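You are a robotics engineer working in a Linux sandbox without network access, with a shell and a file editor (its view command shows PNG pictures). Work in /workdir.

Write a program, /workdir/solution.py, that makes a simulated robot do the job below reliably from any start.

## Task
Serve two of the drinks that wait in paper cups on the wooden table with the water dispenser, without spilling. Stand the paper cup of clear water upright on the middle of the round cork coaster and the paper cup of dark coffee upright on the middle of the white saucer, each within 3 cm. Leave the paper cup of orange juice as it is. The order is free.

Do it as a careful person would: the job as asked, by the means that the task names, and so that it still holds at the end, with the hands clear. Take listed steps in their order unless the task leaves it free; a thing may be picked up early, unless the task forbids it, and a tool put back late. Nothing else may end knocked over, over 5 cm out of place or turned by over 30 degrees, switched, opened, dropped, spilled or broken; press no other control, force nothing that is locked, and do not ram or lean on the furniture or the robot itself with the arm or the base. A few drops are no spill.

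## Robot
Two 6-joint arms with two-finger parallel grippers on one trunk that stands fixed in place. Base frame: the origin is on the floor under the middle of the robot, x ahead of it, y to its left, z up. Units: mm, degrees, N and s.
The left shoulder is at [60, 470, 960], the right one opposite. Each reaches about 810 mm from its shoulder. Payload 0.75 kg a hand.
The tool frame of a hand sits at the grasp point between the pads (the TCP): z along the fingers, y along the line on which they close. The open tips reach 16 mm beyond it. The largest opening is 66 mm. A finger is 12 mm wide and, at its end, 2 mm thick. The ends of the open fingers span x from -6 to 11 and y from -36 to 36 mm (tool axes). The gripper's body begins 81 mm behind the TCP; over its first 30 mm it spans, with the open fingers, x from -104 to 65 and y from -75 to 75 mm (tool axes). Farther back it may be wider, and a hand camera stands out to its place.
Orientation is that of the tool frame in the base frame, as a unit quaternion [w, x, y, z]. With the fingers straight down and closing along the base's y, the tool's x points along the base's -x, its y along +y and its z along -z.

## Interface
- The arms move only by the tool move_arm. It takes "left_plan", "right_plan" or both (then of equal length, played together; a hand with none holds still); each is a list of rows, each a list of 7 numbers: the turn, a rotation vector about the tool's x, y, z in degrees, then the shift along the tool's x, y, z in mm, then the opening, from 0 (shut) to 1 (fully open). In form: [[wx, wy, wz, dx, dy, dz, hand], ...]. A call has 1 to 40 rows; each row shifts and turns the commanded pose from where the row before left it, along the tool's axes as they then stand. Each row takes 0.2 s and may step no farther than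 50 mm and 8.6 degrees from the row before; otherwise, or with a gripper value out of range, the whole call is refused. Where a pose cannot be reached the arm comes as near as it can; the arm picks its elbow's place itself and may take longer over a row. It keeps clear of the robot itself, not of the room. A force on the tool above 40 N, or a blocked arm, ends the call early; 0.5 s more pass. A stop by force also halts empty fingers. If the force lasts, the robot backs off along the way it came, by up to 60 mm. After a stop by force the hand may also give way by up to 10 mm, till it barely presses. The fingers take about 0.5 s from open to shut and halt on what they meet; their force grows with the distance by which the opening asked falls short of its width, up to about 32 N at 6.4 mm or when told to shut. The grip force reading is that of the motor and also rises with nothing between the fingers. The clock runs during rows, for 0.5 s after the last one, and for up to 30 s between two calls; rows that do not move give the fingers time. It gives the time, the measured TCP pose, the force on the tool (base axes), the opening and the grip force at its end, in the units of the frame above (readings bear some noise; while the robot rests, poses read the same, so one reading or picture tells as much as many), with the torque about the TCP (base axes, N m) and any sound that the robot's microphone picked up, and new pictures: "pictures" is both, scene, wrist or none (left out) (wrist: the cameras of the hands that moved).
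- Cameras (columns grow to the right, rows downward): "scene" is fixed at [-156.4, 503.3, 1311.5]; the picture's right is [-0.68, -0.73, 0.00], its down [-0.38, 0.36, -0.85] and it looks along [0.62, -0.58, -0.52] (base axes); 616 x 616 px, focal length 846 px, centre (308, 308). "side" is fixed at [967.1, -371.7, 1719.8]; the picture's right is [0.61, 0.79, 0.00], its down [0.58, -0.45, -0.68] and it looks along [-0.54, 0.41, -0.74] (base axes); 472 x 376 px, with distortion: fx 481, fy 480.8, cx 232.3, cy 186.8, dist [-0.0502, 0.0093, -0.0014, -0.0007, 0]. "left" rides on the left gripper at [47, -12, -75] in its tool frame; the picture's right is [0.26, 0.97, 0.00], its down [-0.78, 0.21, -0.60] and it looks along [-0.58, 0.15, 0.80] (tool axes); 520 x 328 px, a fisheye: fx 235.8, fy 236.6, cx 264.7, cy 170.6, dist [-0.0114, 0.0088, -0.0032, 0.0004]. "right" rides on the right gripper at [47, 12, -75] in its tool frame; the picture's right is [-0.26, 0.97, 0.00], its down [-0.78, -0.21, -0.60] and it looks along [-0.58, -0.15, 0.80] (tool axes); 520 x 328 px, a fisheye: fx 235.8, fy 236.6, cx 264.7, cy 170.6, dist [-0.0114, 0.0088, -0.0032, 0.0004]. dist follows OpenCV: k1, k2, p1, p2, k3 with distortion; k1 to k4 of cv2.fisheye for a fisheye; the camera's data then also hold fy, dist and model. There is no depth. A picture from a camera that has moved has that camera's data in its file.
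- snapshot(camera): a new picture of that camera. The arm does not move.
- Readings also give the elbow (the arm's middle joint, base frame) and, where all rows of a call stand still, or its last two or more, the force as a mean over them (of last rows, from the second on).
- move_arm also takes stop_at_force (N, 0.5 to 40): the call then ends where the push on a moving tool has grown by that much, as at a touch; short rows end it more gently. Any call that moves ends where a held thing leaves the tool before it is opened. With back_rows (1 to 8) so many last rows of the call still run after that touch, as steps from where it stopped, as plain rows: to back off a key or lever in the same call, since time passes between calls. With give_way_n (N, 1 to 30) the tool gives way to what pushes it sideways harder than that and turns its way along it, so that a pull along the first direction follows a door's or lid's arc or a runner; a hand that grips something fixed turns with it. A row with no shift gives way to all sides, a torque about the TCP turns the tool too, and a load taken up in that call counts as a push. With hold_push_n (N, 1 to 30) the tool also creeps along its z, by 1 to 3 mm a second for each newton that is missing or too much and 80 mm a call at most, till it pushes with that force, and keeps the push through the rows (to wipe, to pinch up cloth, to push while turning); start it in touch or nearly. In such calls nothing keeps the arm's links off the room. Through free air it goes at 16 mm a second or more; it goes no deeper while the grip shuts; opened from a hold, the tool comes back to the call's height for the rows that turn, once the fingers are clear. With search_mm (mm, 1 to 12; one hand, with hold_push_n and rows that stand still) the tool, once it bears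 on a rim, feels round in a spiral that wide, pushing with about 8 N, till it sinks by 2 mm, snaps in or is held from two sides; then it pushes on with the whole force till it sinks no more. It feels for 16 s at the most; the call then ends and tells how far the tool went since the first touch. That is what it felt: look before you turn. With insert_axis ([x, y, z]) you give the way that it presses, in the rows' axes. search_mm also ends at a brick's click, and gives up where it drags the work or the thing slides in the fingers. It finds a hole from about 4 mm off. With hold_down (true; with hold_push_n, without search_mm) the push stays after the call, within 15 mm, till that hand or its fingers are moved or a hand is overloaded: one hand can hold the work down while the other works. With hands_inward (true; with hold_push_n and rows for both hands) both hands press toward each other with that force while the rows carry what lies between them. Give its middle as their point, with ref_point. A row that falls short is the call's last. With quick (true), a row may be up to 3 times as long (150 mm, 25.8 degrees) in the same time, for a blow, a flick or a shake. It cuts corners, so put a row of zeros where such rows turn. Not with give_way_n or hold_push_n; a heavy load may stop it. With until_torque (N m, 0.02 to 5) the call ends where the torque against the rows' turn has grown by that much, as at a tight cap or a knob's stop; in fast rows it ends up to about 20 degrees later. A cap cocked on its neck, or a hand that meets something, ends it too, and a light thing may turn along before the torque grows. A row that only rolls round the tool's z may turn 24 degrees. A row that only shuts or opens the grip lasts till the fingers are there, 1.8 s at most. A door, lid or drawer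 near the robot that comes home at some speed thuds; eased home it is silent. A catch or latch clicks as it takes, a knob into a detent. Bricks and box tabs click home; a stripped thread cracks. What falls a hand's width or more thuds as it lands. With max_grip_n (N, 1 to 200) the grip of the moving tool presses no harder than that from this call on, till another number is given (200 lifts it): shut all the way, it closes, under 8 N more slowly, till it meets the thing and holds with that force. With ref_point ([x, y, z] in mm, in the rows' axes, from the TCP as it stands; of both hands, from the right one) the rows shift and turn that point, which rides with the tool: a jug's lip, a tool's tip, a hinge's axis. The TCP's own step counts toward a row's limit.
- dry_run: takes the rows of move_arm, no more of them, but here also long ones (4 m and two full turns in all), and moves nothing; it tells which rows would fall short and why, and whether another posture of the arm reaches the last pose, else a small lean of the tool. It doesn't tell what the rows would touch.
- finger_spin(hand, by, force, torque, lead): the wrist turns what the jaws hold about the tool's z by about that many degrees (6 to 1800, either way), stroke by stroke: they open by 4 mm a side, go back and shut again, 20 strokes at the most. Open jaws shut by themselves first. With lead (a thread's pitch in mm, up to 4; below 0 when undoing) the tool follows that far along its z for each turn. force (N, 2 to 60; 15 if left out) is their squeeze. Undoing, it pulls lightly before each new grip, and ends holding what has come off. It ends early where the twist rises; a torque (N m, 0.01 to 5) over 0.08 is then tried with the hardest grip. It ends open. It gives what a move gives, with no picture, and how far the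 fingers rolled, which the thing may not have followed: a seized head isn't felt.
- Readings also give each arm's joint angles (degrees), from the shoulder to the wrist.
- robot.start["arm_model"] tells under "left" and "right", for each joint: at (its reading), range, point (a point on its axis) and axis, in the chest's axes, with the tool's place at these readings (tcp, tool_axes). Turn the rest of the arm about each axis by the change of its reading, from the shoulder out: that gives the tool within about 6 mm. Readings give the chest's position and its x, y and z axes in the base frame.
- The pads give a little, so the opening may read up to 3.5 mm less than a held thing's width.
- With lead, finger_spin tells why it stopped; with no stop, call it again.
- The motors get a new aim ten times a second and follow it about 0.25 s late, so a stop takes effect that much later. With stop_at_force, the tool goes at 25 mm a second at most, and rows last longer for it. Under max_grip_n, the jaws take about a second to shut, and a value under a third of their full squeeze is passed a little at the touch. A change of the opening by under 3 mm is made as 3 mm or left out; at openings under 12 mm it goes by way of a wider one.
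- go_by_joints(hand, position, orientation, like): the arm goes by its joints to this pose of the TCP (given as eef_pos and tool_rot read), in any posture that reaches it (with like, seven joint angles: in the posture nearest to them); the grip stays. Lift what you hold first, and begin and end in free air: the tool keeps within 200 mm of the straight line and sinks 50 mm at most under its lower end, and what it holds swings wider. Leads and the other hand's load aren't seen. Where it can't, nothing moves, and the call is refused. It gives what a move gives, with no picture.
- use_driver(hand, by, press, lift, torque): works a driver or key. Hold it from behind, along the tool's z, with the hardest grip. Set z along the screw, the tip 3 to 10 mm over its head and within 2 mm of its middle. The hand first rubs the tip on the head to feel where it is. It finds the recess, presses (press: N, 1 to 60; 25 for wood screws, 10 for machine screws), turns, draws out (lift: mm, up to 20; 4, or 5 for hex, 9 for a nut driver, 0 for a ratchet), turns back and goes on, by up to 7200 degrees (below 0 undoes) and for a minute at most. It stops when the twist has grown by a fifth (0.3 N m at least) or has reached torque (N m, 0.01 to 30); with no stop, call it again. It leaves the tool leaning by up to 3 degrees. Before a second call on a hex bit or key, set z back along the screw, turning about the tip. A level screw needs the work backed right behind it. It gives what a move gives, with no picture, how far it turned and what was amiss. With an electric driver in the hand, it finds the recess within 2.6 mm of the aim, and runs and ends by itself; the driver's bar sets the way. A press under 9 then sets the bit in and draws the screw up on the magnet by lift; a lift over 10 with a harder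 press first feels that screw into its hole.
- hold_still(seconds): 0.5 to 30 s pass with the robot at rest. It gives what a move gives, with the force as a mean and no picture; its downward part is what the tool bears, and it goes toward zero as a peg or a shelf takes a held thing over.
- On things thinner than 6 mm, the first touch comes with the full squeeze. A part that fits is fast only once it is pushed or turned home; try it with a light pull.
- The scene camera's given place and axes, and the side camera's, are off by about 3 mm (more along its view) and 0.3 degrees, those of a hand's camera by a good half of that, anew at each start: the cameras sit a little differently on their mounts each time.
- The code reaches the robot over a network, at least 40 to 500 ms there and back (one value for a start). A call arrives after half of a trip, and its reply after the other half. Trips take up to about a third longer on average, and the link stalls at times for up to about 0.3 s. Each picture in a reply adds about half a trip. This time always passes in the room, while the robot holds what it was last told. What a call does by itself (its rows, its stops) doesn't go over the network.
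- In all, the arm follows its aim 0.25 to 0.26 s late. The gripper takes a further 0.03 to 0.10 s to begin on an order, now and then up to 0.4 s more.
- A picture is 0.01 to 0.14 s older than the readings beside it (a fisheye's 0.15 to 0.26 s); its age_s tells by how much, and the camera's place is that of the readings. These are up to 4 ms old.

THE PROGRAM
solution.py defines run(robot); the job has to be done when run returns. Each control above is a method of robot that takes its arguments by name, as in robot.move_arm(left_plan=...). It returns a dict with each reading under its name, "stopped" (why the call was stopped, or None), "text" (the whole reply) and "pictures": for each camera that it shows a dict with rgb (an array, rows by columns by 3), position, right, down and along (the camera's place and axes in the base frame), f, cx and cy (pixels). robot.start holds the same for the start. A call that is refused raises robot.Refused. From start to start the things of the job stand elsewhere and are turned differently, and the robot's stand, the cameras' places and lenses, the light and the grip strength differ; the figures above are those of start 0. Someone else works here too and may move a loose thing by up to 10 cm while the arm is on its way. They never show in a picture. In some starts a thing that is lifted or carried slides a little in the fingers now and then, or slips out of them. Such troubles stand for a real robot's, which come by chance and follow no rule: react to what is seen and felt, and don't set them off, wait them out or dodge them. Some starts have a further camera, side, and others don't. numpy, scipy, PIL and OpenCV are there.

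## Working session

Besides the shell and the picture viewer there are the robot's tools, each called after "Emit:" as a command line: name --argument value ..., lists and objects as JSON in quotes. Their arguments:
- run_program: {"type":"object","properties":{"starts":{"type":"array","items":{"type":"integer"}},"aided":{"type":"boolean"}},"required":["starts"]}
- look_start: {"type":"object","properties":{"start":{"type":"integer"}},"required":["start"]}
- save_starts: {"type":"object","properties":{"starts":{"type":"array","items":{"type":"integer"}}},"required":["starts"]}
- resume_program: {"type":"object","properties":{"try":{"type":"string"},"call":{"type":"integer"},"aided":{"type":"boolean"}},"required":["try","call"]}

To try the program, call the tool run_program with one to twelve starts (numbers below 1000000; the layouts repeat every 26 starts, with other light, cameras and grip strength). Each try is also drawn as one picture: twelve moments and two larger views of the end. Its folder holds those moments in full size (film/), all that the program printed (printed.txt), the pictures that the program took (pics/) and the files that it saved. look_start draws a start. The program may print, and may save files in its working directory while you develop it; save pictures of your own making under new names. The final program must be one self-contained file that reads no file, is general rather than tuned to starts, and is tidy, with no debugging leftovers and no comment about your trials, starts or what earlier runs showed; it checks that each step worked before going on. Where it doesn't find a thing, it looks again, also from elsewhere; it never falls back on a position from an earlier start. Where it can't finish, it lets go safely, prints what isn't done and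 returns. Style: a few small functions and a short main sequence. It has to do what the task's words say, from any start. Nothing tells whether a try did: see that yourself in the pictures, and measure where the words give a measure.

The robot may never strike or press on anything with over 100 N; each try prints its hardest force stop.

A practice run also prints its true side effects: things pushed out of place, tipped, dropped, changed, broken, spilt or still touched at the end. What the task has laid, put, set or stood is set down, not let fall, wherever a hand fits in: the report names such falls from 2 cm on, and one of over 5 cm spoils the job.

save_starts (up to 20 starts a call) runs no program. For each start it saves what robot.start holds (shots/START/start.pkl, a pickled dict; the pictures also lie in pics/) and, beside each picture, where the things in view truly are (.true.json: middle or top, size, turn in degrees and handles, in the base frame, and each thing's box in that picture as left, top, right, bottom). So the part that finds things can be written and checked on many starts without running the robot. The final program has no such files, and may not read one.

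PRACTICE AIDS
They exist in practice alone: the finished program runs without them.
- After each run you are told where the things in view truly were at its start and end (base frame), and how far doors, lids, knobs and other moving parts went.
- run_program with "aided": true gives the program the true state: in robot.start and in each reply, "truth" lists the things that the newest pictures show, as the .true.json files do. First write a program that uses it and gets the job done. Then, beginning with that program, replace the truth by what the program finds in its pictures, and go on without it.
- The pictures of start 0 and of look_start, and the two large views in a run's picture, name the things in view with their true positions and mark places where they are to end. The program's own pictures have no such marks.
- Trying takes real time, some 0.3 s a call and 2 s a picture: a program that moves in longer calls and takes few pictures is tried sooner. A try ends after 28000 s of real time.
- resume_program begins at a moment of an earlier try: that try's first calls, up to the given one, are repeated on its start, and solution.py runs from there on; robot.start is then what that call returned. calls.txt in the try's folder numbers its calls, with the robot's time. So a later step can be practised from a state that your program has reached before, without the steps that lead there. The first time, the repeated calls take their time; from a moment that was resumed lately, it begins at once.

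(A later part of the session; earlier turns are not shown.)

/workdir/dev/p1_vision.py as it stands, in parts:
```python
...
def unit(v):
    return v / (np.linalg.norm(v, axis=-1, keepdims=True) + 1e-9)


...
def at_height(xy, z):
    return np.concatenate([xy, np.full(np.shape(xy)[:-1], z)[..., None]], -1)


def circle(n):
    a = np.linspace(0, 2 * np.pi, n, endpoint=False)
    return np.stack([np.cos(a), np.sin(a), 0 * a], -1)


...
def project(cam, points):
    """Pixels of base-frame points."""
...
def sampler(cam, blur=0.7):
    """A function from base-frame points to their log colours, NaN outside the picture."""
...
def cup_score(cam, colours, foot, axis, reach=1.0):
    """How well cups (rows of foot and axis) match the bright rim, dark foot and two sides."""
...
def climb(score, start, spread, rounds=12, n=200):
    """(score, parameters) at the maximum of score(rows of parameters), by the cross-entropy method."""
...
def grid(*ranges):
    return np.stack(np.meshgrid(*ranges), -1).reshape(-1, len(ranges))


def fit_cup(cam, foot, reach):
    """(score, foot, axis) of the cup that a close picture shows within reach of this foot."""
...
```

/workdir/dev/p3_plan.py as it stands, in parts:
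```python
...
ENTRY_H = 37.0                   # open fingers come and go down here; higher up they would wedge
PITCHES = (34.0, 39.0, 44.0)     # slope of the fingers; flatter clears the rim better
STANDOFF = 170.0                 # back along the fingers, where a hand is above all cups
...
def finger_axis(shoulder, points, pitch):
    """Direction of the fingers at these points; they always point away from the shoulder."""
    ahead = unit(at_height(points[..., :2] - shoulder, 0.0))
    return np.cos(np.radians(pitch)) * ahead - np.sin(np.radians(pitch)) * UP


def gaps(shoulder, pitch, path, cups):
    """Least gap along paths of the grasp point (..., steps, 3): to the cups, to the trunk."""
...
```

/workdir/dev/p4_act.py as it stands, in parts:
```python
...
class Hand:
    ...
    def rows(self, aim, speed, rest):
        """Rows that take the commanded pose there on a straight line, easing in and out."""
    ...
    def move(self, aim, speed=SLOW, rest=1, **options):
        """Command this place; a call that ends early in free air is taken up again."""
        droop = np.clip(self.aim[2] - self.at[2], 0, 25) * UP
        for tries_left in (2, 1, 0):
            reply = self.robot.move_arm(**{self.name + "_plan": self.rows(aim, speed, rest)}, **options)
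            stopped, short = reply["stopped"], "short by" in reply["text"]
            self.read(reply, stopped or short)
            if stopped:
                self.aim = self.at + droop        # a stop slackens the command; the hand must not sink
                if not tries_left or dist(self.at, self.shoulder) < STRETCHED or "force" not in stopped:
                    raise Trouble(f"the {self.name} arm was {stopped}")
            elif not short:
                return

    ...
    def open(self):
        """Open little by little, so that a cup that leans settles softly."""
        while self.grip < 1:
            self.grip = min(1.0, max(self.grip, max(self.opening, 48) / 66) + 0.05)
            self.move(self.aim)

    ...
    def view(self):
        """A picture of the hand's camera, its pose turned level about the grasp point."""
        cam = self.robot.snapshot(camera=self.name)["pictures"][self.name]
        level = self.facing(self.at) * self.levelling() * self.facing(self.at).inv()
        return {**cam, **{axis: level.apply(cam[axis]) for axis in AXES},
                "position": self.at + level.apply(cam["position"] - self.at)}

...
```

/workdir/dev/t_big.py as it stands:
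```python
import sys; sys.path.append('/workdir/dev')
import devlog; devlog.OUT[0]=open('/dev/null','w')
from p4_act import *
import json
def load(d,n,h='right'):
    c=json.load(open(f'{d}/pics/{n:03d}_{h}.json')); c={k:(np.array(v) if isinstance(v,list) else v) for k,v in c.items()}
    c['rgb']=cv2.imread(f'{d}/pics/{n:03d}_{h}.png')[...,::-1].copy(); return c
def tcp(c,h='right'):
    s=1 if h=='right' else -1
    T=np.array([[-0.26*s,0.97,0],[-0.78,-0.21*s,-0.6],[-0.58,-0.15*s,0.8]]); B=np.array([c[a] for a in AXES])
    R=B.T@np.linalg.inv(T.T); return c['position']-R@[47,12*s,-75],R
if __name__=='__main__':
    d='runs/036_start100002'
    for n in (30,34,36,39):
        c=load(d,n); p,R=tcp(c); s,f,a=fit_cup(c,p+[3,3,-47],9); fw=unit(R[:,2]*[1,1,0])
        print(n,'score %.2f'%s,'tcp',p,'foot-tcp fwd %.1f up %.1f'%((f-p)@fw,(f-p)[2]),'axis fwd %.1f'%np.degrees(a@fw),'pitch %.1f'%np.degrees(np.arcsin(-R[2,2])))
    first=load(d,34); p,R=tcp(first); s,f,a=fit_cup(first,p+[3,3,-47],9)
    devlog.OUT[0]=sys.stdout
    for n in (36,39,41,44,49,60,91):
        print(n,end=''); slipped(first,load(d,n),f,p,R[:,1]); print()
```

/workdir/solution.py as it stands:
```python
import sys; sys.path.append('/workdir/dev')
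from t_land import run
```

```bash
cd /workdir; grep -h '^PLAN' runs/030_start{32,58,84,110}/log.txt | cut -c1-250; cat dev/t_plan.py | head -40; python - <<'E'
import sys; sys.path.append('/workdir/dev')
from p3_plan import *
sh=np.array([60,470.])
for y in (105,):
  for p in PITCHES:
    o=[]
    for x in range(240,330,10):
        g=np.array([[x,y,756+ENTRY_H]])[:,None]; path=g-np.linspace(0,STANDOFF,9)[:,None]*finger_axis(sh,g,p)
        o.append('%d:%d'%(x,gaps(sh,p,path,[])[1][0]))
    print(p,' '.join(o))
E
```

```text
PLAN [Move(cup='water', hand='right', pitch=34.0, to=array([378.8,   6.4])), Move(cup='coffee', hand='left', pitch=44.0, to=array([272.1, 120.8]))]
PLAN [Move(cup='coffee', hand='left', pitch=44.0, to=array([270.5, 119.6]))]
PLAN []
PLAN [Move(cup='water', hand='right', pitch=34.0, to=array([375.6,   1.7])), Move(cup='coffee', hand='left', pitch=44.0, to=array([270.9, 111.7]))]
PLAN [Move(cup='coffee', hand='left', pitch=44.0, to=array([270.8, 111.1]))]
PLAN []
PLAN [Move(cup='water', hand='right', pitch=34.0, to=array([379.3,   6.2])), Move(cup='coffee', hand='left', pitch=44.0, to=array([273.8, 114.8]))]
PLAN [Move(cup='coffee', hand='left', pitch=44.0, to=array([274., 114.]))]
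PLAN []
PLAN [Move(cup='water', hand='right', pitch=34.0, to=array([375.7,   1.3])), Move(cup='coffee', hand='left', pitch=44.0, to=array([268.5, 114.8]))]
PLAN [Move(cup='coffee', hand='left', pitch=44.0, to=array([269.7, 115.8]))]
PLAN []
from p3_plan import *
from t_juice import world
import time,sys
np.set_printoptions(suppress=True,precision=0,linewidth=170)
SH={'left':np.array([60,470.]),'right':np.array([60,-470.])}
class T:
    def __init__(s,w,extra=()): s.things=w; s.places=list(w.values())+list(extra); s.setbacks=Counter()
def show(w,P):
    o=[]; w=dict(w)
    for m in P or []:
        a=(w,m.cup,SH[m.hand],m.pitch); off=dist(m.to,w[GOALS[m.cup]])
        o.append('%s/%s/%d %s r%d>%d c%.1f,%.1f g%d'%(m.cup[0],m.hand[0].upper(),m.pitch,'goal+%d'%off if off<20 else m.to,dist(w[m.cup],SH[m.hand]),dist(m.to,SH[m.hand]),access_cost(*a,w[m.cup][None])[0],access_cost(*a,m.to[None])[0],carry_gap(*a,m.to[None])[0]))
        w[m.cup]=m.to
    return ' | '.join(o)
if __name__=='__main__':
    for n in range(26):
        w=world(n); t=time.time(); P=plan(T(w),SH)
        print(n,'%.1fs'%(time.time()-t),show(w,P))
34.0 240:-41 250:-32 260:-23 270:-16 280:-9 290:-2 300:4 310:9 320:15
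39.0 240:-31 250:-25 260:-16 270:-9 280:-2 290:5 300:12 310:20 320:27
44.0 240:-29 250:-20 260:-12 270:-4 280:4 290:12 300:20 310:28 320:36
```

```bash
cd /workdir; cat > dev/t_big2.py <<'E'
from t_big import *
d='runs/036_start100002'
first=load(d,34); p,R=tcp(first); pads=unit(R[:,1]*[1,1,0]); fw=unit(R[:,2]*[1,1,0])
c30=load(d,30); p30,_=tcp(c30); s,f,a=fit_cup(c30,p30+[3,3,-47],9); print('foot-tcp',(f-p)@fw,(f-p)@pads,(f-p)[2])
f=f-((f-p)@pads)*pads
def cups(rows):
    S=Rotation.from_rotvec(rows[:,2:3]*np.cross(UP,fw),degrees=True)
    axis=S.apply(UP); foot=p+S.apply(f-p)+rows[:,:1]*fw+rows[:,1:2]*axis
    return foot,axis
ims=[]
for n in (34,36,39,41,44,49,60,72,91):
    now={**first,'rgb':load(d,n)['rgb']}; col=sampler(now,1.2)
    G=grid(np.arange(-15,16,3.),np.arange(-33,10,3.),np.arange(-60,41,4.))
    sc=cup_score(now,col,*cups(G),1.5); s,b=climb(lambda r:cup_score(now,col,*cups(r)),G[sc.argmax()],[2,2,3])
    print(n,'%.2f'%s,b)
    foot,axis=cups(b[None]); u=unit(np.cross(axis[0],pads)); v=np.cross(axis[0],u); im=now['rgb'][...,::-1].copy()
    for r,h in((FOOT_R,0),(RIM_R,RIM_H)):
        C=circle(40); P=foot[0]+h*axis[0]+r*(C[:,:1]*u+C[:,1:2]*v)
        for q in project(now,P): cv2.circle(im,tuple(int(x) for x in q),1,(0,255,0),-1)
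    ims.append(im[:,60:460])
cv2.imwrite('view/m.png',np.vstack([np.hstack(ims[i:i+3]) for i in (0,3,6)]))
E
cd dev; cd ..; PYTHONPATH=dev python dev/t_big2.py
```

```text
Traceback (most recent call last):
  File "/workdir/dev/t_big2.py", line 1, in <module>
    from t_big import *
  File "/workdir/dev/t_big.py", line 3, in <module>
    from p4_act import *
  File "/workdir/dev/p4_act.py", line 1, in <module>
    from p3_plan import *  # DEV
    ^^^^^^^^^^^^^^^^^^^^^
  File "/workdir/dev/p3_plan.py", line 1, in <module>
    from p2_world import *  # DEV
    ^^^^^^^^^^^^^^^^^^^^^^
  File "/workdir/dev/p2_world.py", line 1, in <module>
    from p1_vision import *  # DEV
    ^^^^^^^^^^^^^^^^^^^^^^^
  File "/workdir/dev/p1_vision.py", line 12, in <module>
    import cv2
ModuleNotFoundError: No module named 'cv2'
```

View /workdir/view/m.png

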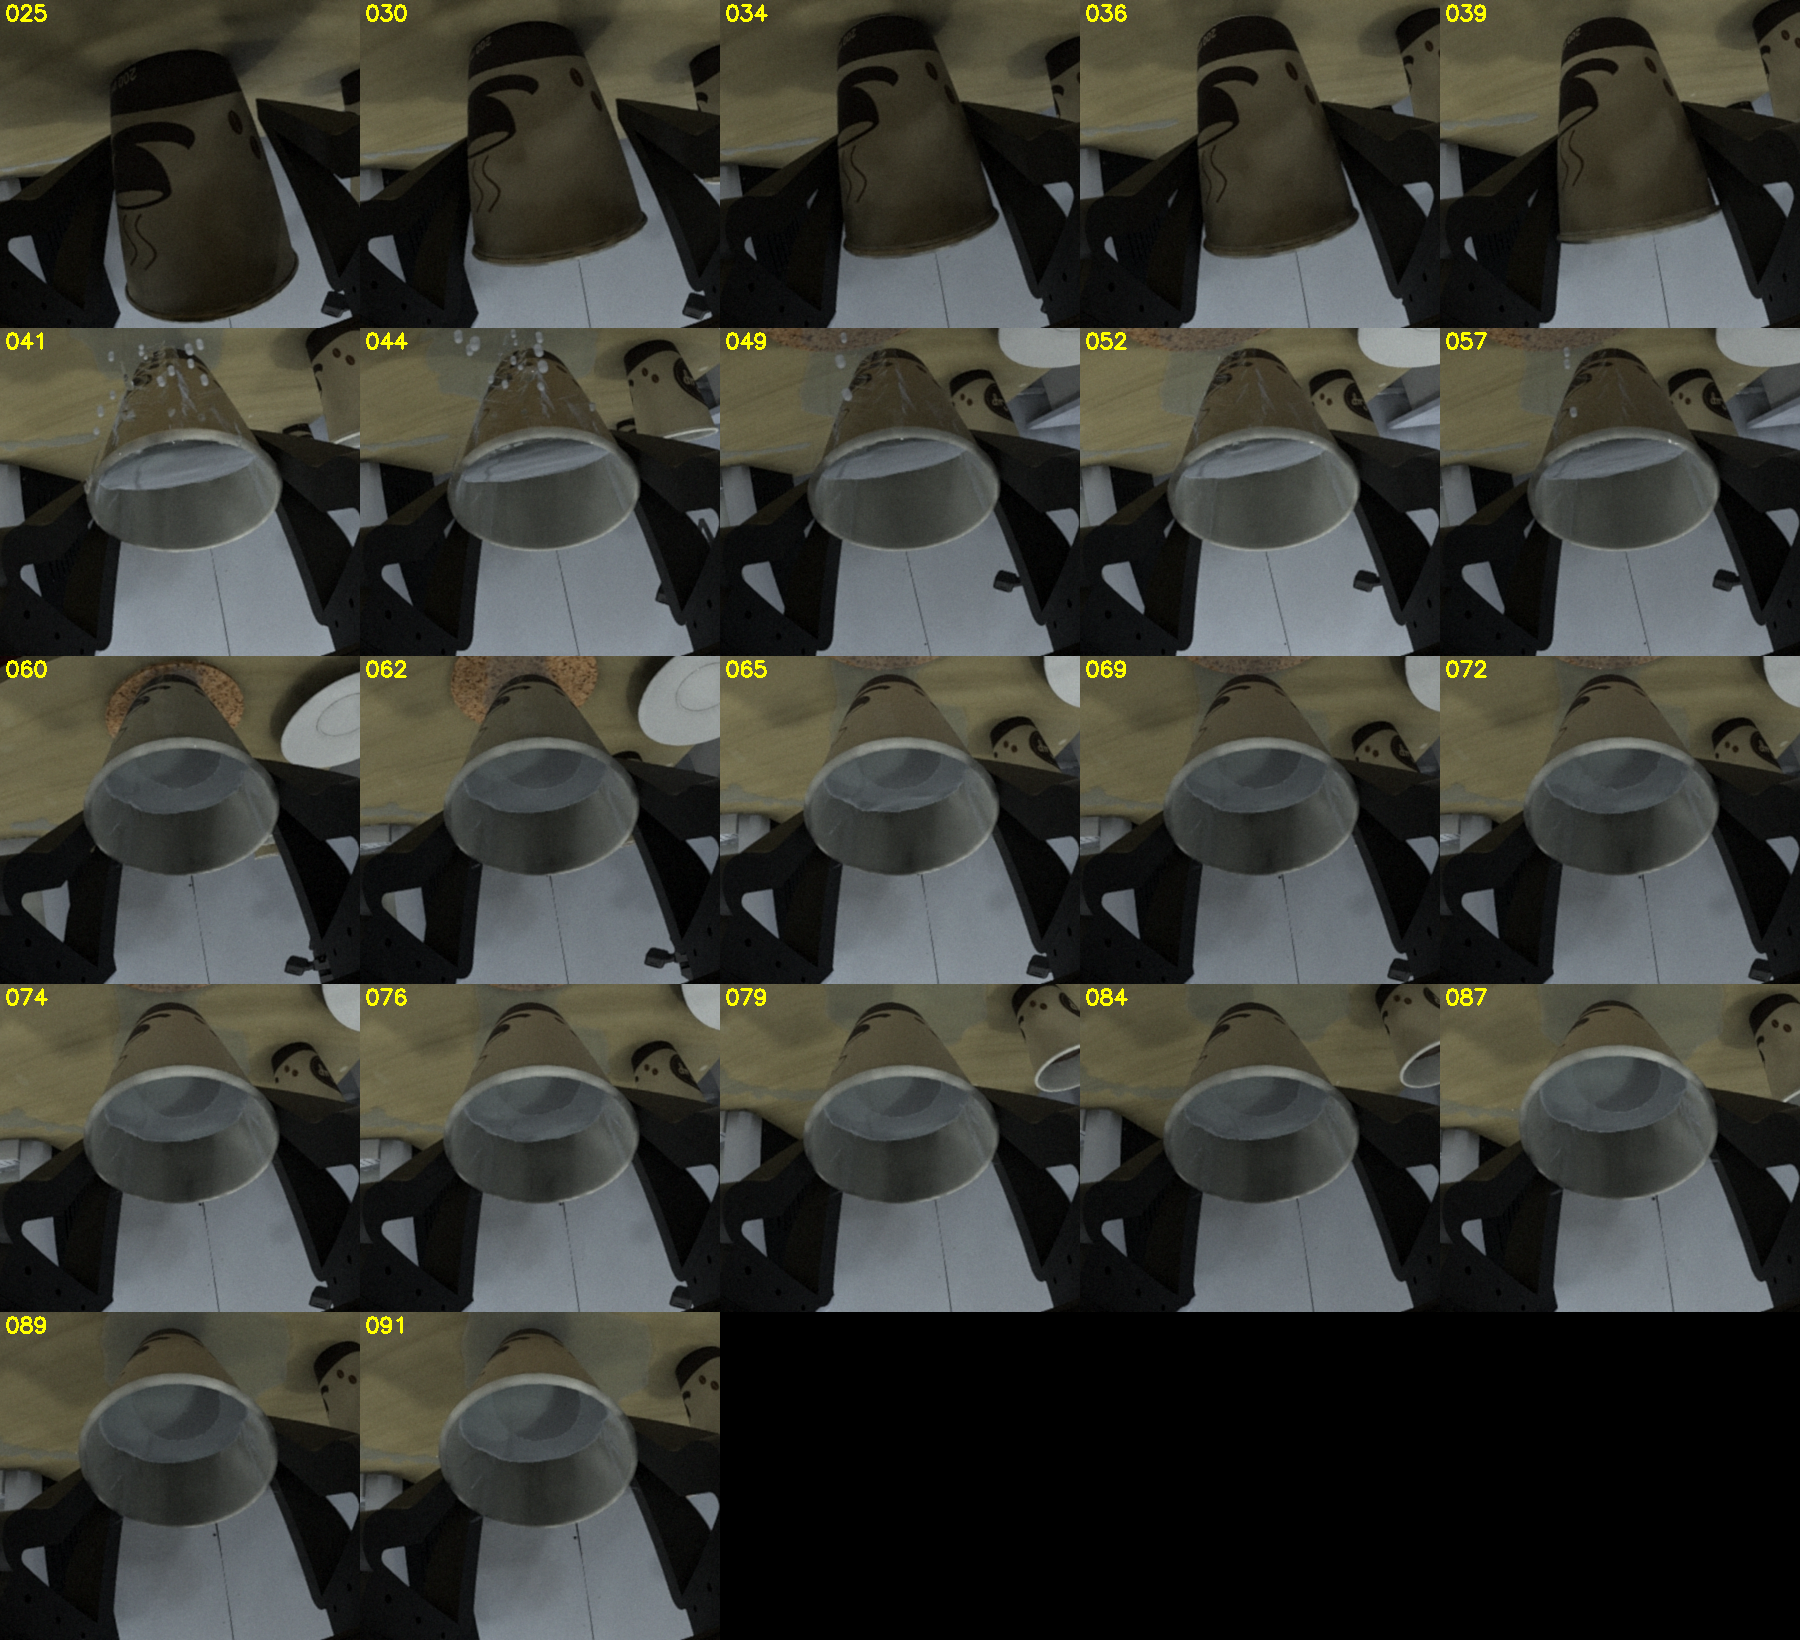

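```bash
cd /workdir; python dev/t_big2.py
```

```text
foot-tcp 3.5851025044379963 -1.5283114262497492 -50.27534858623392
34 0.32 [ 14.9 -14.5  -3.4]
36 0.37 [  9.9 -28.4 -20.4]
39 0.39 [ 11.9 -23.7 -18.1]
41 0.32 [  2.4 -22.4 -27.2]
44 0.27 [ 11.  -19.7 -19.9]
49 0.33 [  5.  -25.4 -25.8]
60 0.31 [ -5.8 -25.  -31. ]
72 0.33 [ -5.7 -25.  -31. ]
91 0.48 [  0.9 -38.  -58.5]
```

```bash
cd /workdir; cat > dev/t_big3.py <<'E'
from t_big import *
d='runs/036_start100002'
first=load(d,34); p,R=tcp(first); pads=unit(R[:,1]*[1,1,0]); fw=unit(R[:,2]*[1,1,0])
c30=load(d,30); p30,_=tcp(c30); s,f,a=fit_cup(c30,p30+[3,3,-47],9)
f=f-((f-p)@pads)*pads
near=unit(at_height((first["position"]-f)[:2],0.0))
angle,height=grid(np.linspace(-0.5,0.5,17),np.arange(2,66,1.5)).T[...,None]
wall=f+(FOOT_R+TAPER*height)*(np.cos(angle)*near+np.sin(angle)*np.cross(UP,near))+height*UP
def moved(points,rows):
    S=Rotation.from_rotvec(-rows[:,1:2]*np.cross(UP,fw),degrees=True).as_matrix()
    return p+(points-p+rows[:,:1,None]*UP+rows[:,2:3,None]*fw)@S
def pattern(c):
    l=c.mean(-1); return unit(np.nan_to_num(l-np.nanmean(l,-1,keepdims=True)))
before=pattern(sampler(first,1)(wall)); ims=[]
for n in (34,36,39,41,44,49,60,72,91):
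    now={**first,'rgb':load(d,n)['rgb']}; after=sampler(now,1)
    sc=lambda r:pattern(after(moved(wall,r)))@before
    G=grid(np.arange(-36,13,1.5),np.arange(-60,25,4.),[0.]); s2,b2=climb(sc,G[sc(G).argmax()],[1,2,0.001],10,100)
    G=grid(np.arange(-36,13,1.5),np.arange(-60,25,4.),np.arange(-12,13,4.)); s,b=climb(sc,G[sc(G).argmax()],[1,2,2],10,100)
    print(n,'2dof %.2f'%s2,b2,'3dof %.2f'%s,b)
    im=np.clip(now['rgb'][...,::-1]*1.8,0,255).astype(np.uint8)
    for bb,colr in((b2,(0,0,255)),(b,(0,255,0))):
      for r,h in((FOOT_R,0),(RIM_R,RIM_H)):
        for q in project(now,moved(f+h*UP+r*circle(40),bb[None])[0]): cv2.circle(im,tuple(int(x) for x in q),1,colr,-1)
    ims.append(im[:,60:460])
cv2.imwrite('view/m2.png',np.vstack([np.hstack(ims[i:i+3]) for i in (0,3,6)]))
E
python dev/t_big3.py
```

```text
34 2dof 1.00 [ 0.  0. -0.] 3dof 1.00 [-0.  0.  0.]
36 2dof 0.99 [ 0.2 -0.6 -0. ] 3dof 0.99 [ 0.4 -0.9 -0.3]
39 2dof 0.96 [-1.9 -7.2  0. ] 3dof 0.97 [-3.2 -6.3  1.6]
41 2dof 0.57 [-28.5 -29.7  -0. ] 3dof 0.63 [ 15.2 -60.3   5.4]
44 2dof 0.42 [ 11.3 -39.6   0. ] 3dof 0.62 [ 12.6  23.8 -11.2]
49 2dof 0.72 [-28.1 -29.1  -0. ] 3dof 0.73 [-24.5 -29.8  -2.1]
60 2dof 0.76 [-34.  -29.2  -0. ] 3dof 0.84 [-19.6 -31.9  -7.8]
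72 2dof 0.79 [-33.9 -29.1   0. ] 3dof 0.88 [-20.3 -31.7  -7.5]
91 2dof 0.73 [-45.6 -31.2   0. ] 3dof 0.82 [-25.8 -33.9  -9.4]
```

View /workdir/view/m2.png

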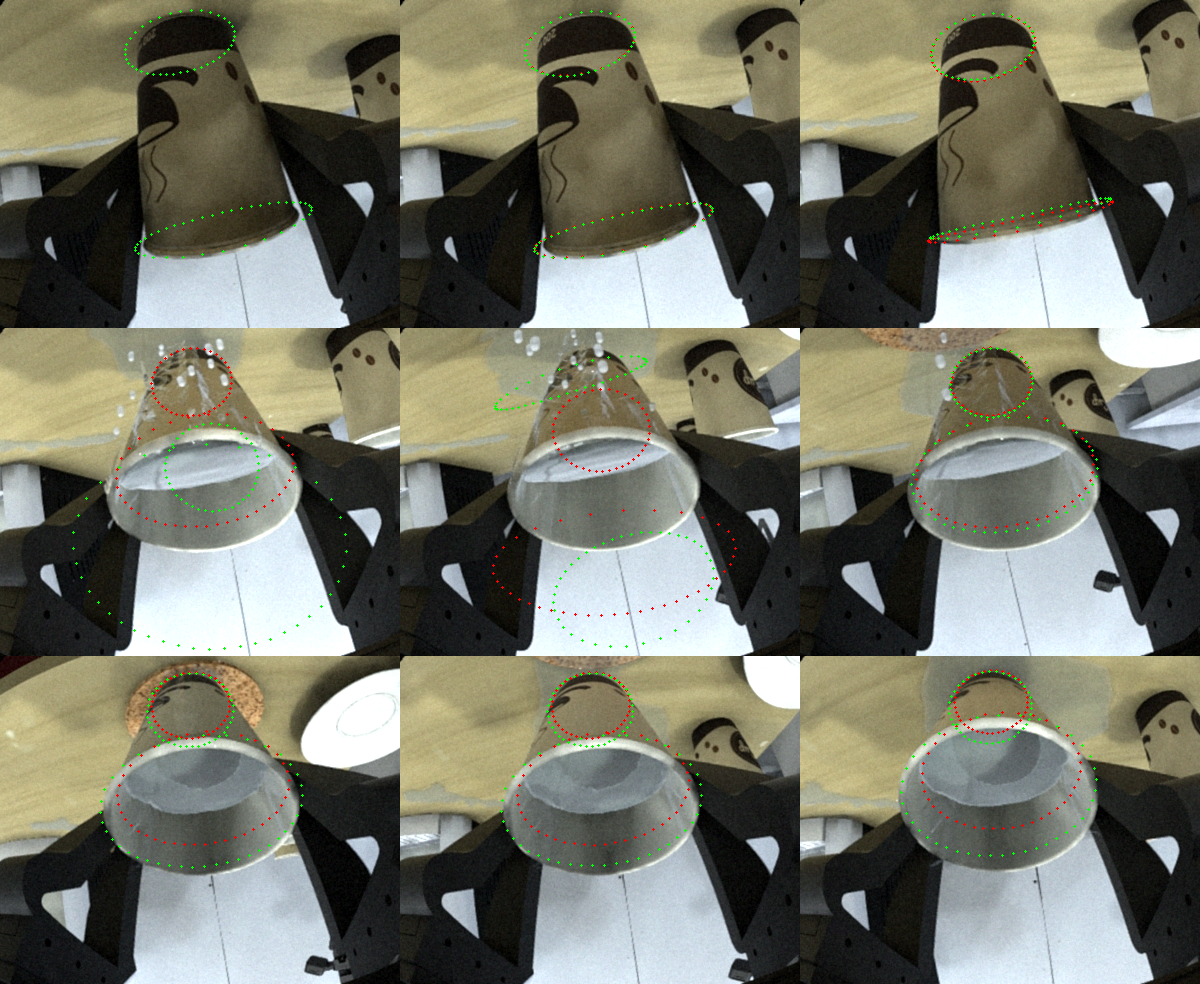

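```bash
cd /workdir; cat > dev/t_first.py <<'E'
"""Montage of the first held picture of each grasp in unaided runs (found by the two long closing calls)."""
from t_big import *
import glob,os,re
def firsts(d):
    calls=[l.split() for l in open(d+'/calls.txt')]
    pics=sorted([(int(os.path.basename(f).split('_')[0]),os.path.basename(f).split('_')[1][:-5]) for f in glob.glob(d+'/pics/*.json')])
    pics=[p for p in pics if p[0]>0]
    snaps=[i for i,c in enumerate(calls) if c[3]=='snapshot']
    if len(snaps)!=len(pics): print(d,len(snaps),len(pics)); return []
    out=[]
    for k,i in enumerate(snaps):
        if i>3 and [c[3] for c in calls[i-3:i]]==['snapshot','move_arm','move_arm'] and pics[k][1] in('left','right'):
            t=[float(c[1]) for c in calls[i-3:i]]
            if t[1]-t[0]>4.0 and 1.5<t[2]-t[1]<3.2: out.append(pics[k])
    return out
if __name__=='__main__':
    ims=[]
    for d in ['runs/036_start100002']+sorted(glob.glob('runs/03[456]_*')):
        F=[p for p in firsts(d) if p[1]=='right'][:2]
        for n,h in F:
            c=load(d,n,h); im=c['rgb'][:,130:430,::-1].astype(float); im=np.clip(im*110/im.mean(),0,255).astype(np.uint8).copy()
            cv2.putText(im,d[14:]+':%d'%n,(5,320),0,0.6,(0,0,255),2)
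            for x in(50,100,150,200,250): cv2.line(im,(x,0),(x,8),(0,255,0))
            ims.append(im)
    ims=ims[:24]
    while len(ims)%6: ims.append(ims[0]*0)
    cv2.imwrite('view/m3.png',np.vstack([np.hstack(ims[i:i+6]) for i in range(0,len(ims),6)]))
E
python dev/t_first.py
```

```text
(no output)
```

View /workdir/view/m3.png

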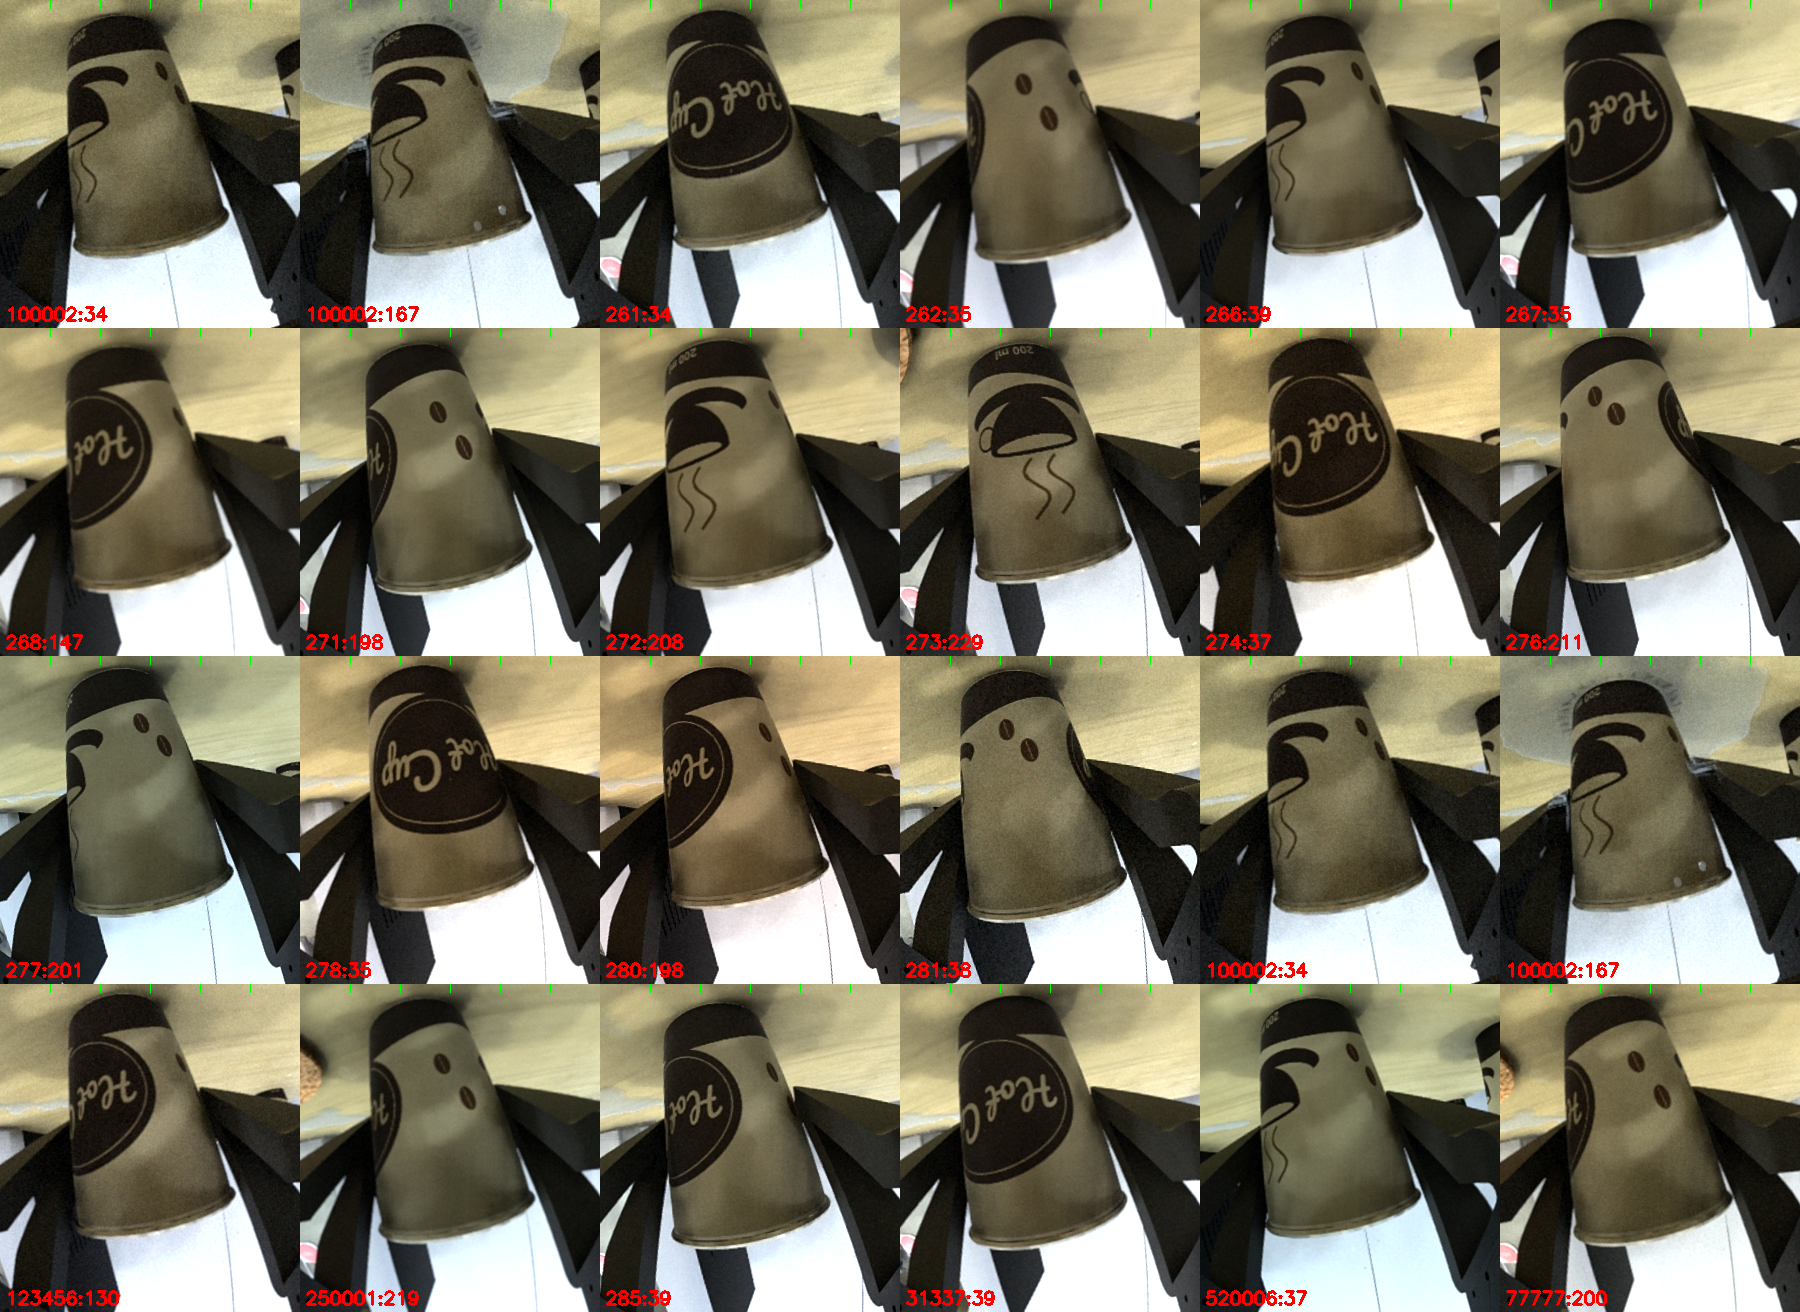

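```bash
cd /workdir; for r in runs/01[6-9]_* runs/02[0-3]_*; do echo "== $r $(grep -h 'run(' $r/solution.py | tail -2 | tr '\n' ' ' | cut -c1-200)"; cut -c1-110 $r/printed.txt | head -14; done | head -230
```

```text
== runs/016_start41 def run(robot): exp3.run(robot, 34, 48, 0) 
0 rel [-1.  1. 48.] open 51.4 +1/+0/0 +0/-1/0 +0/+0/1 +0/+3/0 end tilt 0
1 rel [ 2. -0. 48.] open 51.4 +0/+0/1 +0/-1/1 +0/+0/1 +0/+1/0 end tilt 0
2 rel [ 2. -1. 48.] open 51.0 +0/+0/1 -3/-4/1 -3/-4/2 -3/-2/0 end tilt 0
3 rel [ 1.  1. 48.] open 50.8 +0/+1/1 +0/+1/1 +0/+0/1 -1/+2/0 end tilt 0
4 rel [-3. -1. 45.] open 51.0 +0/+0/1 +1/+0/1 +0/+0/1 -1/+2/0 end tilt 0
5 rel [ 2. -1. 51.] open 51.4 +0/+0/1 -2/-1/3 -2/-2/4 -4/+2/0 end tilt 0
6 rel [ 0. -1. 47.] open 51.0 +1/-7/11 +1/-7/11 +1/-8/12 +3/-3/10 end tilt 0
7 rel [ 1. -1. 49.] open 51.9 +0/+0/1 +0/+0/1 +0/-1/3 +0/+1/0 end tilt 0
== runs/016_start43 def run(robot): exp3.run(robot, 34, 48, 0) 
0 rel [ 0.  1. 49.] open 51.9 +0/+1/1 -1/+0/1 +0/+0/2 +0/+4/0 end tilt 0
1 rel [ 3. -0. 50.] open 52.9 +0/+0/1 -1/-1/2 +0/+0/2 +0/+1/0 end tilt 0
2 rel [-1. -2. 43.] open 51.2 +0/+0/1 -1/-1/1 +0/+0/2 +0/+2/0 end tilt 0
3 rel [ 2. -0. 50.] open 52.4 +0/-1/1 -1/+0/1 +1/+0/2 +0/+0/1 end tilt 0
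4 rel [-1.  1. 47.] open 52.2 +0/+1/1 +0/+0/1 -2/+0/1 -1/+3/0 end tilt 0
5 rel [ 2. -1. 51.] open 52.2 +0/+0/1 -1/-1/1 -1/-2/3 -1/+0/0 end tilt 0
6 rel [ 1. -2. 45.] open 51.7 -1/-9/7 -2/-9/7 -1/-10/7 +0/-5/7 end tilt 0
7 rel [ 0. -2. 46.] open 51.9 -2/-2/1 -2/-10/6 -1/-9/7 -1/-5/0 end tilt 0
== runs/017_start26 def run(robot): exp3.run(robot, 38, 32, -4, 16) 
0 rel [-6. -0. 29.] open 48.8 +0/+0/1 +0/+0/0 +0/+0/0 -1/+2/0 end tilt 0
1 rel [-3. -1. 33.] open 49.5 -1/+0/0 +0/+1/0 +0/+1/1 -1/+3/0 end tilt 0
2 rel [-4. -0. 30.] open 49.5 +1/+1/1 -2/-6/8 -2/-6/8 -1/-4/0 end tilt 0
3 rel [-4.  2. 30.] open 48.8 +1/+1/0 +0/+1/1 +0/+1/1 -1/+3/0 end tilt 0
4 rel [-2.  0. 34.] open 48.2 +1/+0/1 +1/+0/1 +0/+0/2 +0/+0/0 end tilt 0
5 rel [-8.  0. 28.] open 48.5 +6/-10/38 +5/-10/38 +6/-11/38 +10/-3/42 end tilt 83
6 rel [-6. -0. 27.] open 48.8 ['+0/+0/83', '-1/+0/83', '+0/+1/82'] TIPPED
== runs/017_start36 def run(robot): exp3.run(robot, 38, 32, -4, 16) 
0 rel [-3.  1. 30.] open 48.4 -3/-14/1 -4/-13/2 -3/-13/2 -3/-10/0 end tilt 0
1 rel [-5.  1. 31.] open 48.4 +2/+3/1 +0/+2/1 +1/+3/0 +0/+5/0 end tilt 0
2 rel [-3.  1. 34.] open 48.9 +0/+1/0 -1/+0/0 +0/+1/1 +1/+5/0 end tilt 0
3 rel [-2. -2. 35.] open 49.0 +0/+1/0 +0/+0/0 +0/+1/1 +0/+3/0 end tilt 0
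4 rel [-2.  0. 34.] open 48.2 +1/+1/0 -3/-15/25 -3/-16/31 -4/-5/34 end tilt 83
trouble the cup is not where it was
== runs/017_start41 def run(robot): exp3.run(robot, 38, 32, -4, 16) 
0 rel [-2. -2. 33.] open 48.7 +0/+1/0 +0/+0/0 +1/+1/0 -1/+3/0 end tilt 0
1 rel [-7. -1. 27.] open 47.0 +0/+0/0 -1/+0/1 -1/+0/1 +1/+2/0 end tilt 0
2 rel [-2.  0. 34.] open 48.5 -1/-1/3 -1/-1/3 -1/-3/7 -1/-1/0 end tilt 0
3 rel [-3. -0. 30.] open 47.7 -2/-7/14 -1/-8/14 -1/-8/15 +1/-2/12 end tilt 0
4 rel [-4. -2. 30.] open 47.2 +0/+1/0 +0/-3/2 +0/-3/2 -1/-1/0 end tilt 0
5 rel [-3.  0. 33.] open 48.3 +0/+1/0 -1/+0/0 +0/+1/1 -1/+3/0 end tilt 0
6 rel [-4. -1. 29.] open 47.0 +0/+0/0 +0/+1/0 +0/+1/1 +1/+5/0 end tilt 0
7 rel [-2. -0. 34.] open 48.3 +0/+0/0 +0/+0/0 +0/+0/1 +0/+0/0 end tilt 0
8 rel [-4.  1. 33.] open 48.1 +1/+1/1 +1/+1/0 +1/+2/0 +1/+6/0 end tilt 0
9 rel [-2. -2. 34.] open 47.9 -2/-3/4 -1/-3/4 -2/-2/5 -1/-2/0 end tilt 0
10 rel [-4. -1. 29.] open 47.5 +0/+0/0 +0/+0/0 +0/+1/1 +1/+6/0 end tilt 0
11 rel [-2.  0. 34.] open 47.9 +0/+1/0 +0/+0/1 +0/+0/1 +0/+2/0 end tilt 0
12 rel [-2. -1. 34.] open 47.9 +0/+1/0 +0/+1/0 -2/-3/6 +0/+1/0 end tilt 0
13 rel [-5.  1. 33.] open 47.9 +2/+3/2 +2/+0/4 +2/+1/3 +2/+4/0 end tilt 0
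== runs/017_start43 def run(robot): exp3.run(robot, 38, 32, -4, 16) 
0 rel [-2.  1. 32.] open 49.6 +0/+1/1 -1/+0/1 +0/+1/0 -1/+3/0 end tilt 0
1 rel [-3. -1. 35.] open 50.1 +1/+0/0 +0/-1/0 +0/+0/2 +0/+2/0 end tilt 0
2 rel [-3. -2. 32.] open 49.6 -1/-7/8 -1/-7/8 -1/-7/9 +2/-2/0 end tilt 0
3 rel [-4. -1. 31.] open 48.9 +1/+1/1 +1/+0/0 +0/+2/0 +1/+4/0 end tilt 0
4 rel [-2.  0. 34.] open 49.0 ['-3/-14/42', '-4/-15/42', '-4/-14/43'] TIPPED
== runs/018_start26 def run(robot): exp3.run(robot, 34, 48, 0, 24) 
5 rel [ 2.  1. 49.] +0/+1/1 +1/-6/6 +2/-9/9 +2/-3/7 end 0
6 rel [ 1.  1. 48.] +1/-6/5 +0/-8/9 +0/-9/10 +2/+1/10 end 0
12 rel [ 1. -2. 47.] -3/-8/5 -2/-8/5 -2/-8/6 -1/-5/6 end 0
14 rel [-1. -0. 45.] -2/-1/2 -3/-1/2 -3/-5/5 -5/-3/0 end 0
21 rel [-0. -0. 46.] -2/-2/1 -2/-6/3 -3/-5/4 -4/-3/0 end 0
23 rel [ 1. -2. 50.] +0/+1/0 +0/+1/1 +0/+0/2 +0/+3/0 end 0
== runs/018_start36 def run(robot): exp3.run(robot, 34, 48, 0, 24) 
1 rel [ 1. -1. 49.] +0/+0/1 -3/-12/8 -1/-13/9 -1/-8/8 end 0
3 rel [ 1.  0. 49.] +0/-9/6 +0/-10/6 +0/-10/7 +1/-3/7 end 0
17 rel [ 3. -1. 48.] +2/-10/6 +1/-10/7 +3/-10/7 +4/-5/9 end 0
18 rel [ 1. -1. 47.] +0/-8/4 -1/-9/5 +0/-8/6 +2/-3/6 end 0
22 rel [ 1. -1. 49.] -1/-11/7 -1/-11/7 -1/-11/8 -1/-3/10 end 0
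23 rel [ 0. -1. 46.] -1/-9/4 -1/-8/5 +0/-8/6 -2/-6/0 end 0
== runs/018_start41 def run(robot): exp3.run(robot, 34, 48, 0, 24) 
2 rel [ 2.  1. 47.] +1/+2/0 -3/-10/10 -2/-11/11 -1/-4/11 end 0
6 rel [ 1. -2. 51.] +1/+1/1 +3/-13/19 +4/-12/20 +4/-4/19 end 0
7 rel [-0.  1. 44.] -1/-10/9 -2/-11/9 -1/-10/10 +0/-2/7 end 0
8 rel [-1. -0. 43.] +1/-8/16 +1/-9/17 +1/-9/17 +2/-2/17 end 0
19 rel [ 3. -2. 51.] +0/+0/1 -1/-8/3 -1/-8/4 -3/-8/0 end 0
20 rel [-1.  1. 46.] +1/+2/1 -2/-6/5 -1/-6/5 -2/-4/0 end 0
23 rel [ 2.  1. 48.] +0/+2/1 +1/-6/4 +0/-6/5 +0/-3/0 end 0
== runs/018_start43 def run(robot): exp3.run(robot, 34, 48, 0, 24) 
0 rel [-0.  1. 48.] +0/+0/1 -1/-8/4 +0/-7/5 -1/-4/1 end 0
1 rel [-2. -0. 46.] +0/-6/6 -1/-7/6 -3/-9/9 -1/-2/7 end 0
2 rel [ 1. -1. 47.] +0/+2/1 -1/-6/3 -1/-7/3 -2/-4/0 end 0
7 rel [ 1. -1. 50.] -1/-8/6 -1/-8/6 -6/-15/10 -4/-8/12 end 0
9 rel [ 2. -1. 49.] +0/-8/6 -1/-9/6 +0/-8/7 +1/-2/4 end 0
15 rel [ 2. -1. 49.] +1/-6/4 +1/-6/4 +1/-6/5 +0/-2/0 end 0
18 rel [ 2. -0. 50.] +0/+0/0 -4/-4/7 -3/-4/8 -1/+2/7 end 0
19 rel [-0. -1. 44.] -1/+0/0 -2/-9/11 -1/-8/13 +1/+1/12 end 0
20 rel [ 1. -1. 47.] -1/+1/3 -2/-8/9 -1/-7/10 +1/-1/12 end 0
22 rel [ 2. -1. 50.] +0/+0/0 -1/-10/14 +0/-10/15 +1/+0/18 end 0
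23 rel [ 1. -1. 48.] +0/+2/1 +0/+2/0 +0/+2/1 +0/+5/0 end 0
== runs/019_start36 def run(robot): exp3.run(robot, 34, 48, -5, 20) 
1 rel [-6. -1. 44.] +0/-9/6 -1/-9/6 +0/-9/7 +2/-3/5 end 0
4 rel [-4. -3. 46.] +2/-9/7 +0/-12/10 +1/-11/11 +5/-1/13 end 0
8 rel [-4. -0. 49.] +0/+1/0 +0/-2/8 +1/-1/9 +4/+7/7 end 0
10 rel [-5.  2. 45.] +0/+0/0 +0/+0/0 +0/-1/6 +0/+4/0 end 0
12 rel [-9.  1. 41.] +0/+1/0 +0/+0/4 +0/+0/5 +0/+3/0 end 0
19 rel [-5. -0. 49.] +0/+0/0 +0/+0/0 +0/+0/2 -1/+1/0 end 0
== runs/019_start41 def run(robot): exp3.run(robot, 34, 48, -5, 20) 
2 rel [-3.  1. 50.] +2/-7/7 +2/-6/7 +2/-7/7 +4/-1/7 end 0
3 rel [-3. -1. 47.] +0/+0/0 +1/-6/5 +1/-6/6 +1/-3/0 end 0
4 rel [-4. -1. 48.] +1/+0/1 +0/-2/5 +0/-2/5 -1/+0/0 end 0
5 rel [-3. -2. 49.] +0/-7/3 +0/-6/3 +0/-7/4 +1/-3/0 end 0
7 rel [-4.  1. 48.] +0/-14/1 -1/-13/2 +0/-13/1 +2/-10/0 end 0
10 rel [-3.  0. 50.] +0/+0/0 +0/-1/0 +0/-2/5 +2/+2/4 end 0
12 rel [-3. -1. 51.] -1/+0/0 +0/-8/2 +0/-8/3 +0/-2/0 end 0
14 rel [-3. -2. 49.] +0/+1/1 +0/+0/1 +0/-3/7 +1/+0/5 end 0
15 rel [-4. -1. 46.] +0/-4/3 +0/-5/3 +0/-4/2 +1/-4/0 end 0
17 rel [-2. -2. 51.] +1/-7/2 +1/-8/2 -1/-9/5 +1/-6/5 end 0
18 rel [-5. -1. 47.] +0/-5/3 +0/-4/2 +0/-5/2 +3/-1/0 end 0
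19 rel [-4. -1. 48.] +0/-6/3 +0/-6/3 +0/-6/4 +1/-3/0 end 0
== runs/019_start43 def run(robot): exp3.run(robot, 34, 48, -5, 20) 
3 rel [-7. -1. 46.] +0/+0/0 -2/-7/19 -2/-6/18 -3/+1/12 end 0
5 rel [-4. -2. 47.] +1/-5/8 +0/-5/8 +1/-6/9 +4/+1/9 end 0
9 rel [-6.  1. 48.] +0/+0/1 -2/-7/9 -1/-7/9 -1/-3/4 end 0
11 rel [-3. -3. 50.] +0/+0/1 -1/-1/1 -1/-1/5 +0/+0/0 end 0
12 rel [-3. -2. 50.] +0/+0/0 -1/-1/0 +0/-1/6 +3/+5/5 end 0
14 rel [-3.  1. 51.] +1/-7/8 +1/-7/9 +1/-10/13 +2/-4/14 end 0
19 rel [-7. -0. 44.] +0/-7/3 -1/-8/3 +0/-7/2 +0/-5/0 end 0
== runs/020_start36 def run(robot): exp3.run(robot, 34, 48, -4, 0) 
3.0:56.6 3.5:55.4 4.0:54.5 4.5:53.8 5.0:53.1 5.5:52.4 6.0:51.5 6.5:51.4 7.0:50.8 7.5:50.3 8.0:49.3 8.5:47.3 9.
== runs/020_start43 def run(robot): exp3.run(robot, 34, 48, -4, 0) 
3.0:53.3 3.5:53.3 4.0:53.3 4.5:53.3 5.0:53.3 5.5:53.3 6.0:52.6 6.5:51.9 7.0:51.5 7.5:51.2 8.0:50.3 8.5:49.1 9.
== runs/021_start32 def run(robot):     try: p4_act.run(spy) 
The coffee is on the saucer.
The water is on the coaster.
== runs/021_start41 def run(robot):     try: p4_act.run(spy) 
The coffee is on the saucer.
The water is on the coaster.
== runs/021_start43 def run(robot):     try: p4_act.run(spy) 
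The coffee is on the saucer.
The water is on the coaster.
== runs/022_start26 def run(robot):     try: p4_act.run(spy) 
Not done: can't find the coffee.
== runs/022_start36 def run(robot):     try: p4_act.run(spy) 
The coffee is on the saucer.
The water is on the coaster.
== runs/022_start37 def run(robot):     try: p4_act.run(spy) 
The coffee is on the saucer.
The water is on the coaster.
== runs/022_start38 def run(robot):     try: p4_act.run(spy) 
The coffee is on the saucer.
The water is on the coaster.
== runs/022_start41 def run(robot):     try: p4_act.run(spy) 
Not done: can't find the coffee.
== runs/022_start43 def run(robot):     try: p4_act.run(spy) 
The coffee is on the saucer.
The water is on the coaster.
== runs/023_start43 def run(robot): 
start [541.0, -104.0, 800.0] 11
4.5 open 52.1 f 3.7 [541.0, -105.0, 800.0] 11
3.5 open 52.1 f 3.5 [541.0, -105.0, 799.0] 10
2.5 open 52.1 f 3.8 [540.0, -105.0, 799.0] 10
2 open 51.9 f 3.1 [540.0, -105.0, 799.0] 9
1.5 open 51.9 f 3.7 [540.0, -106.0, 799.0] 9
1 open 52.4 f 3.7 [541.0, -106.0, 799.0] 9
```

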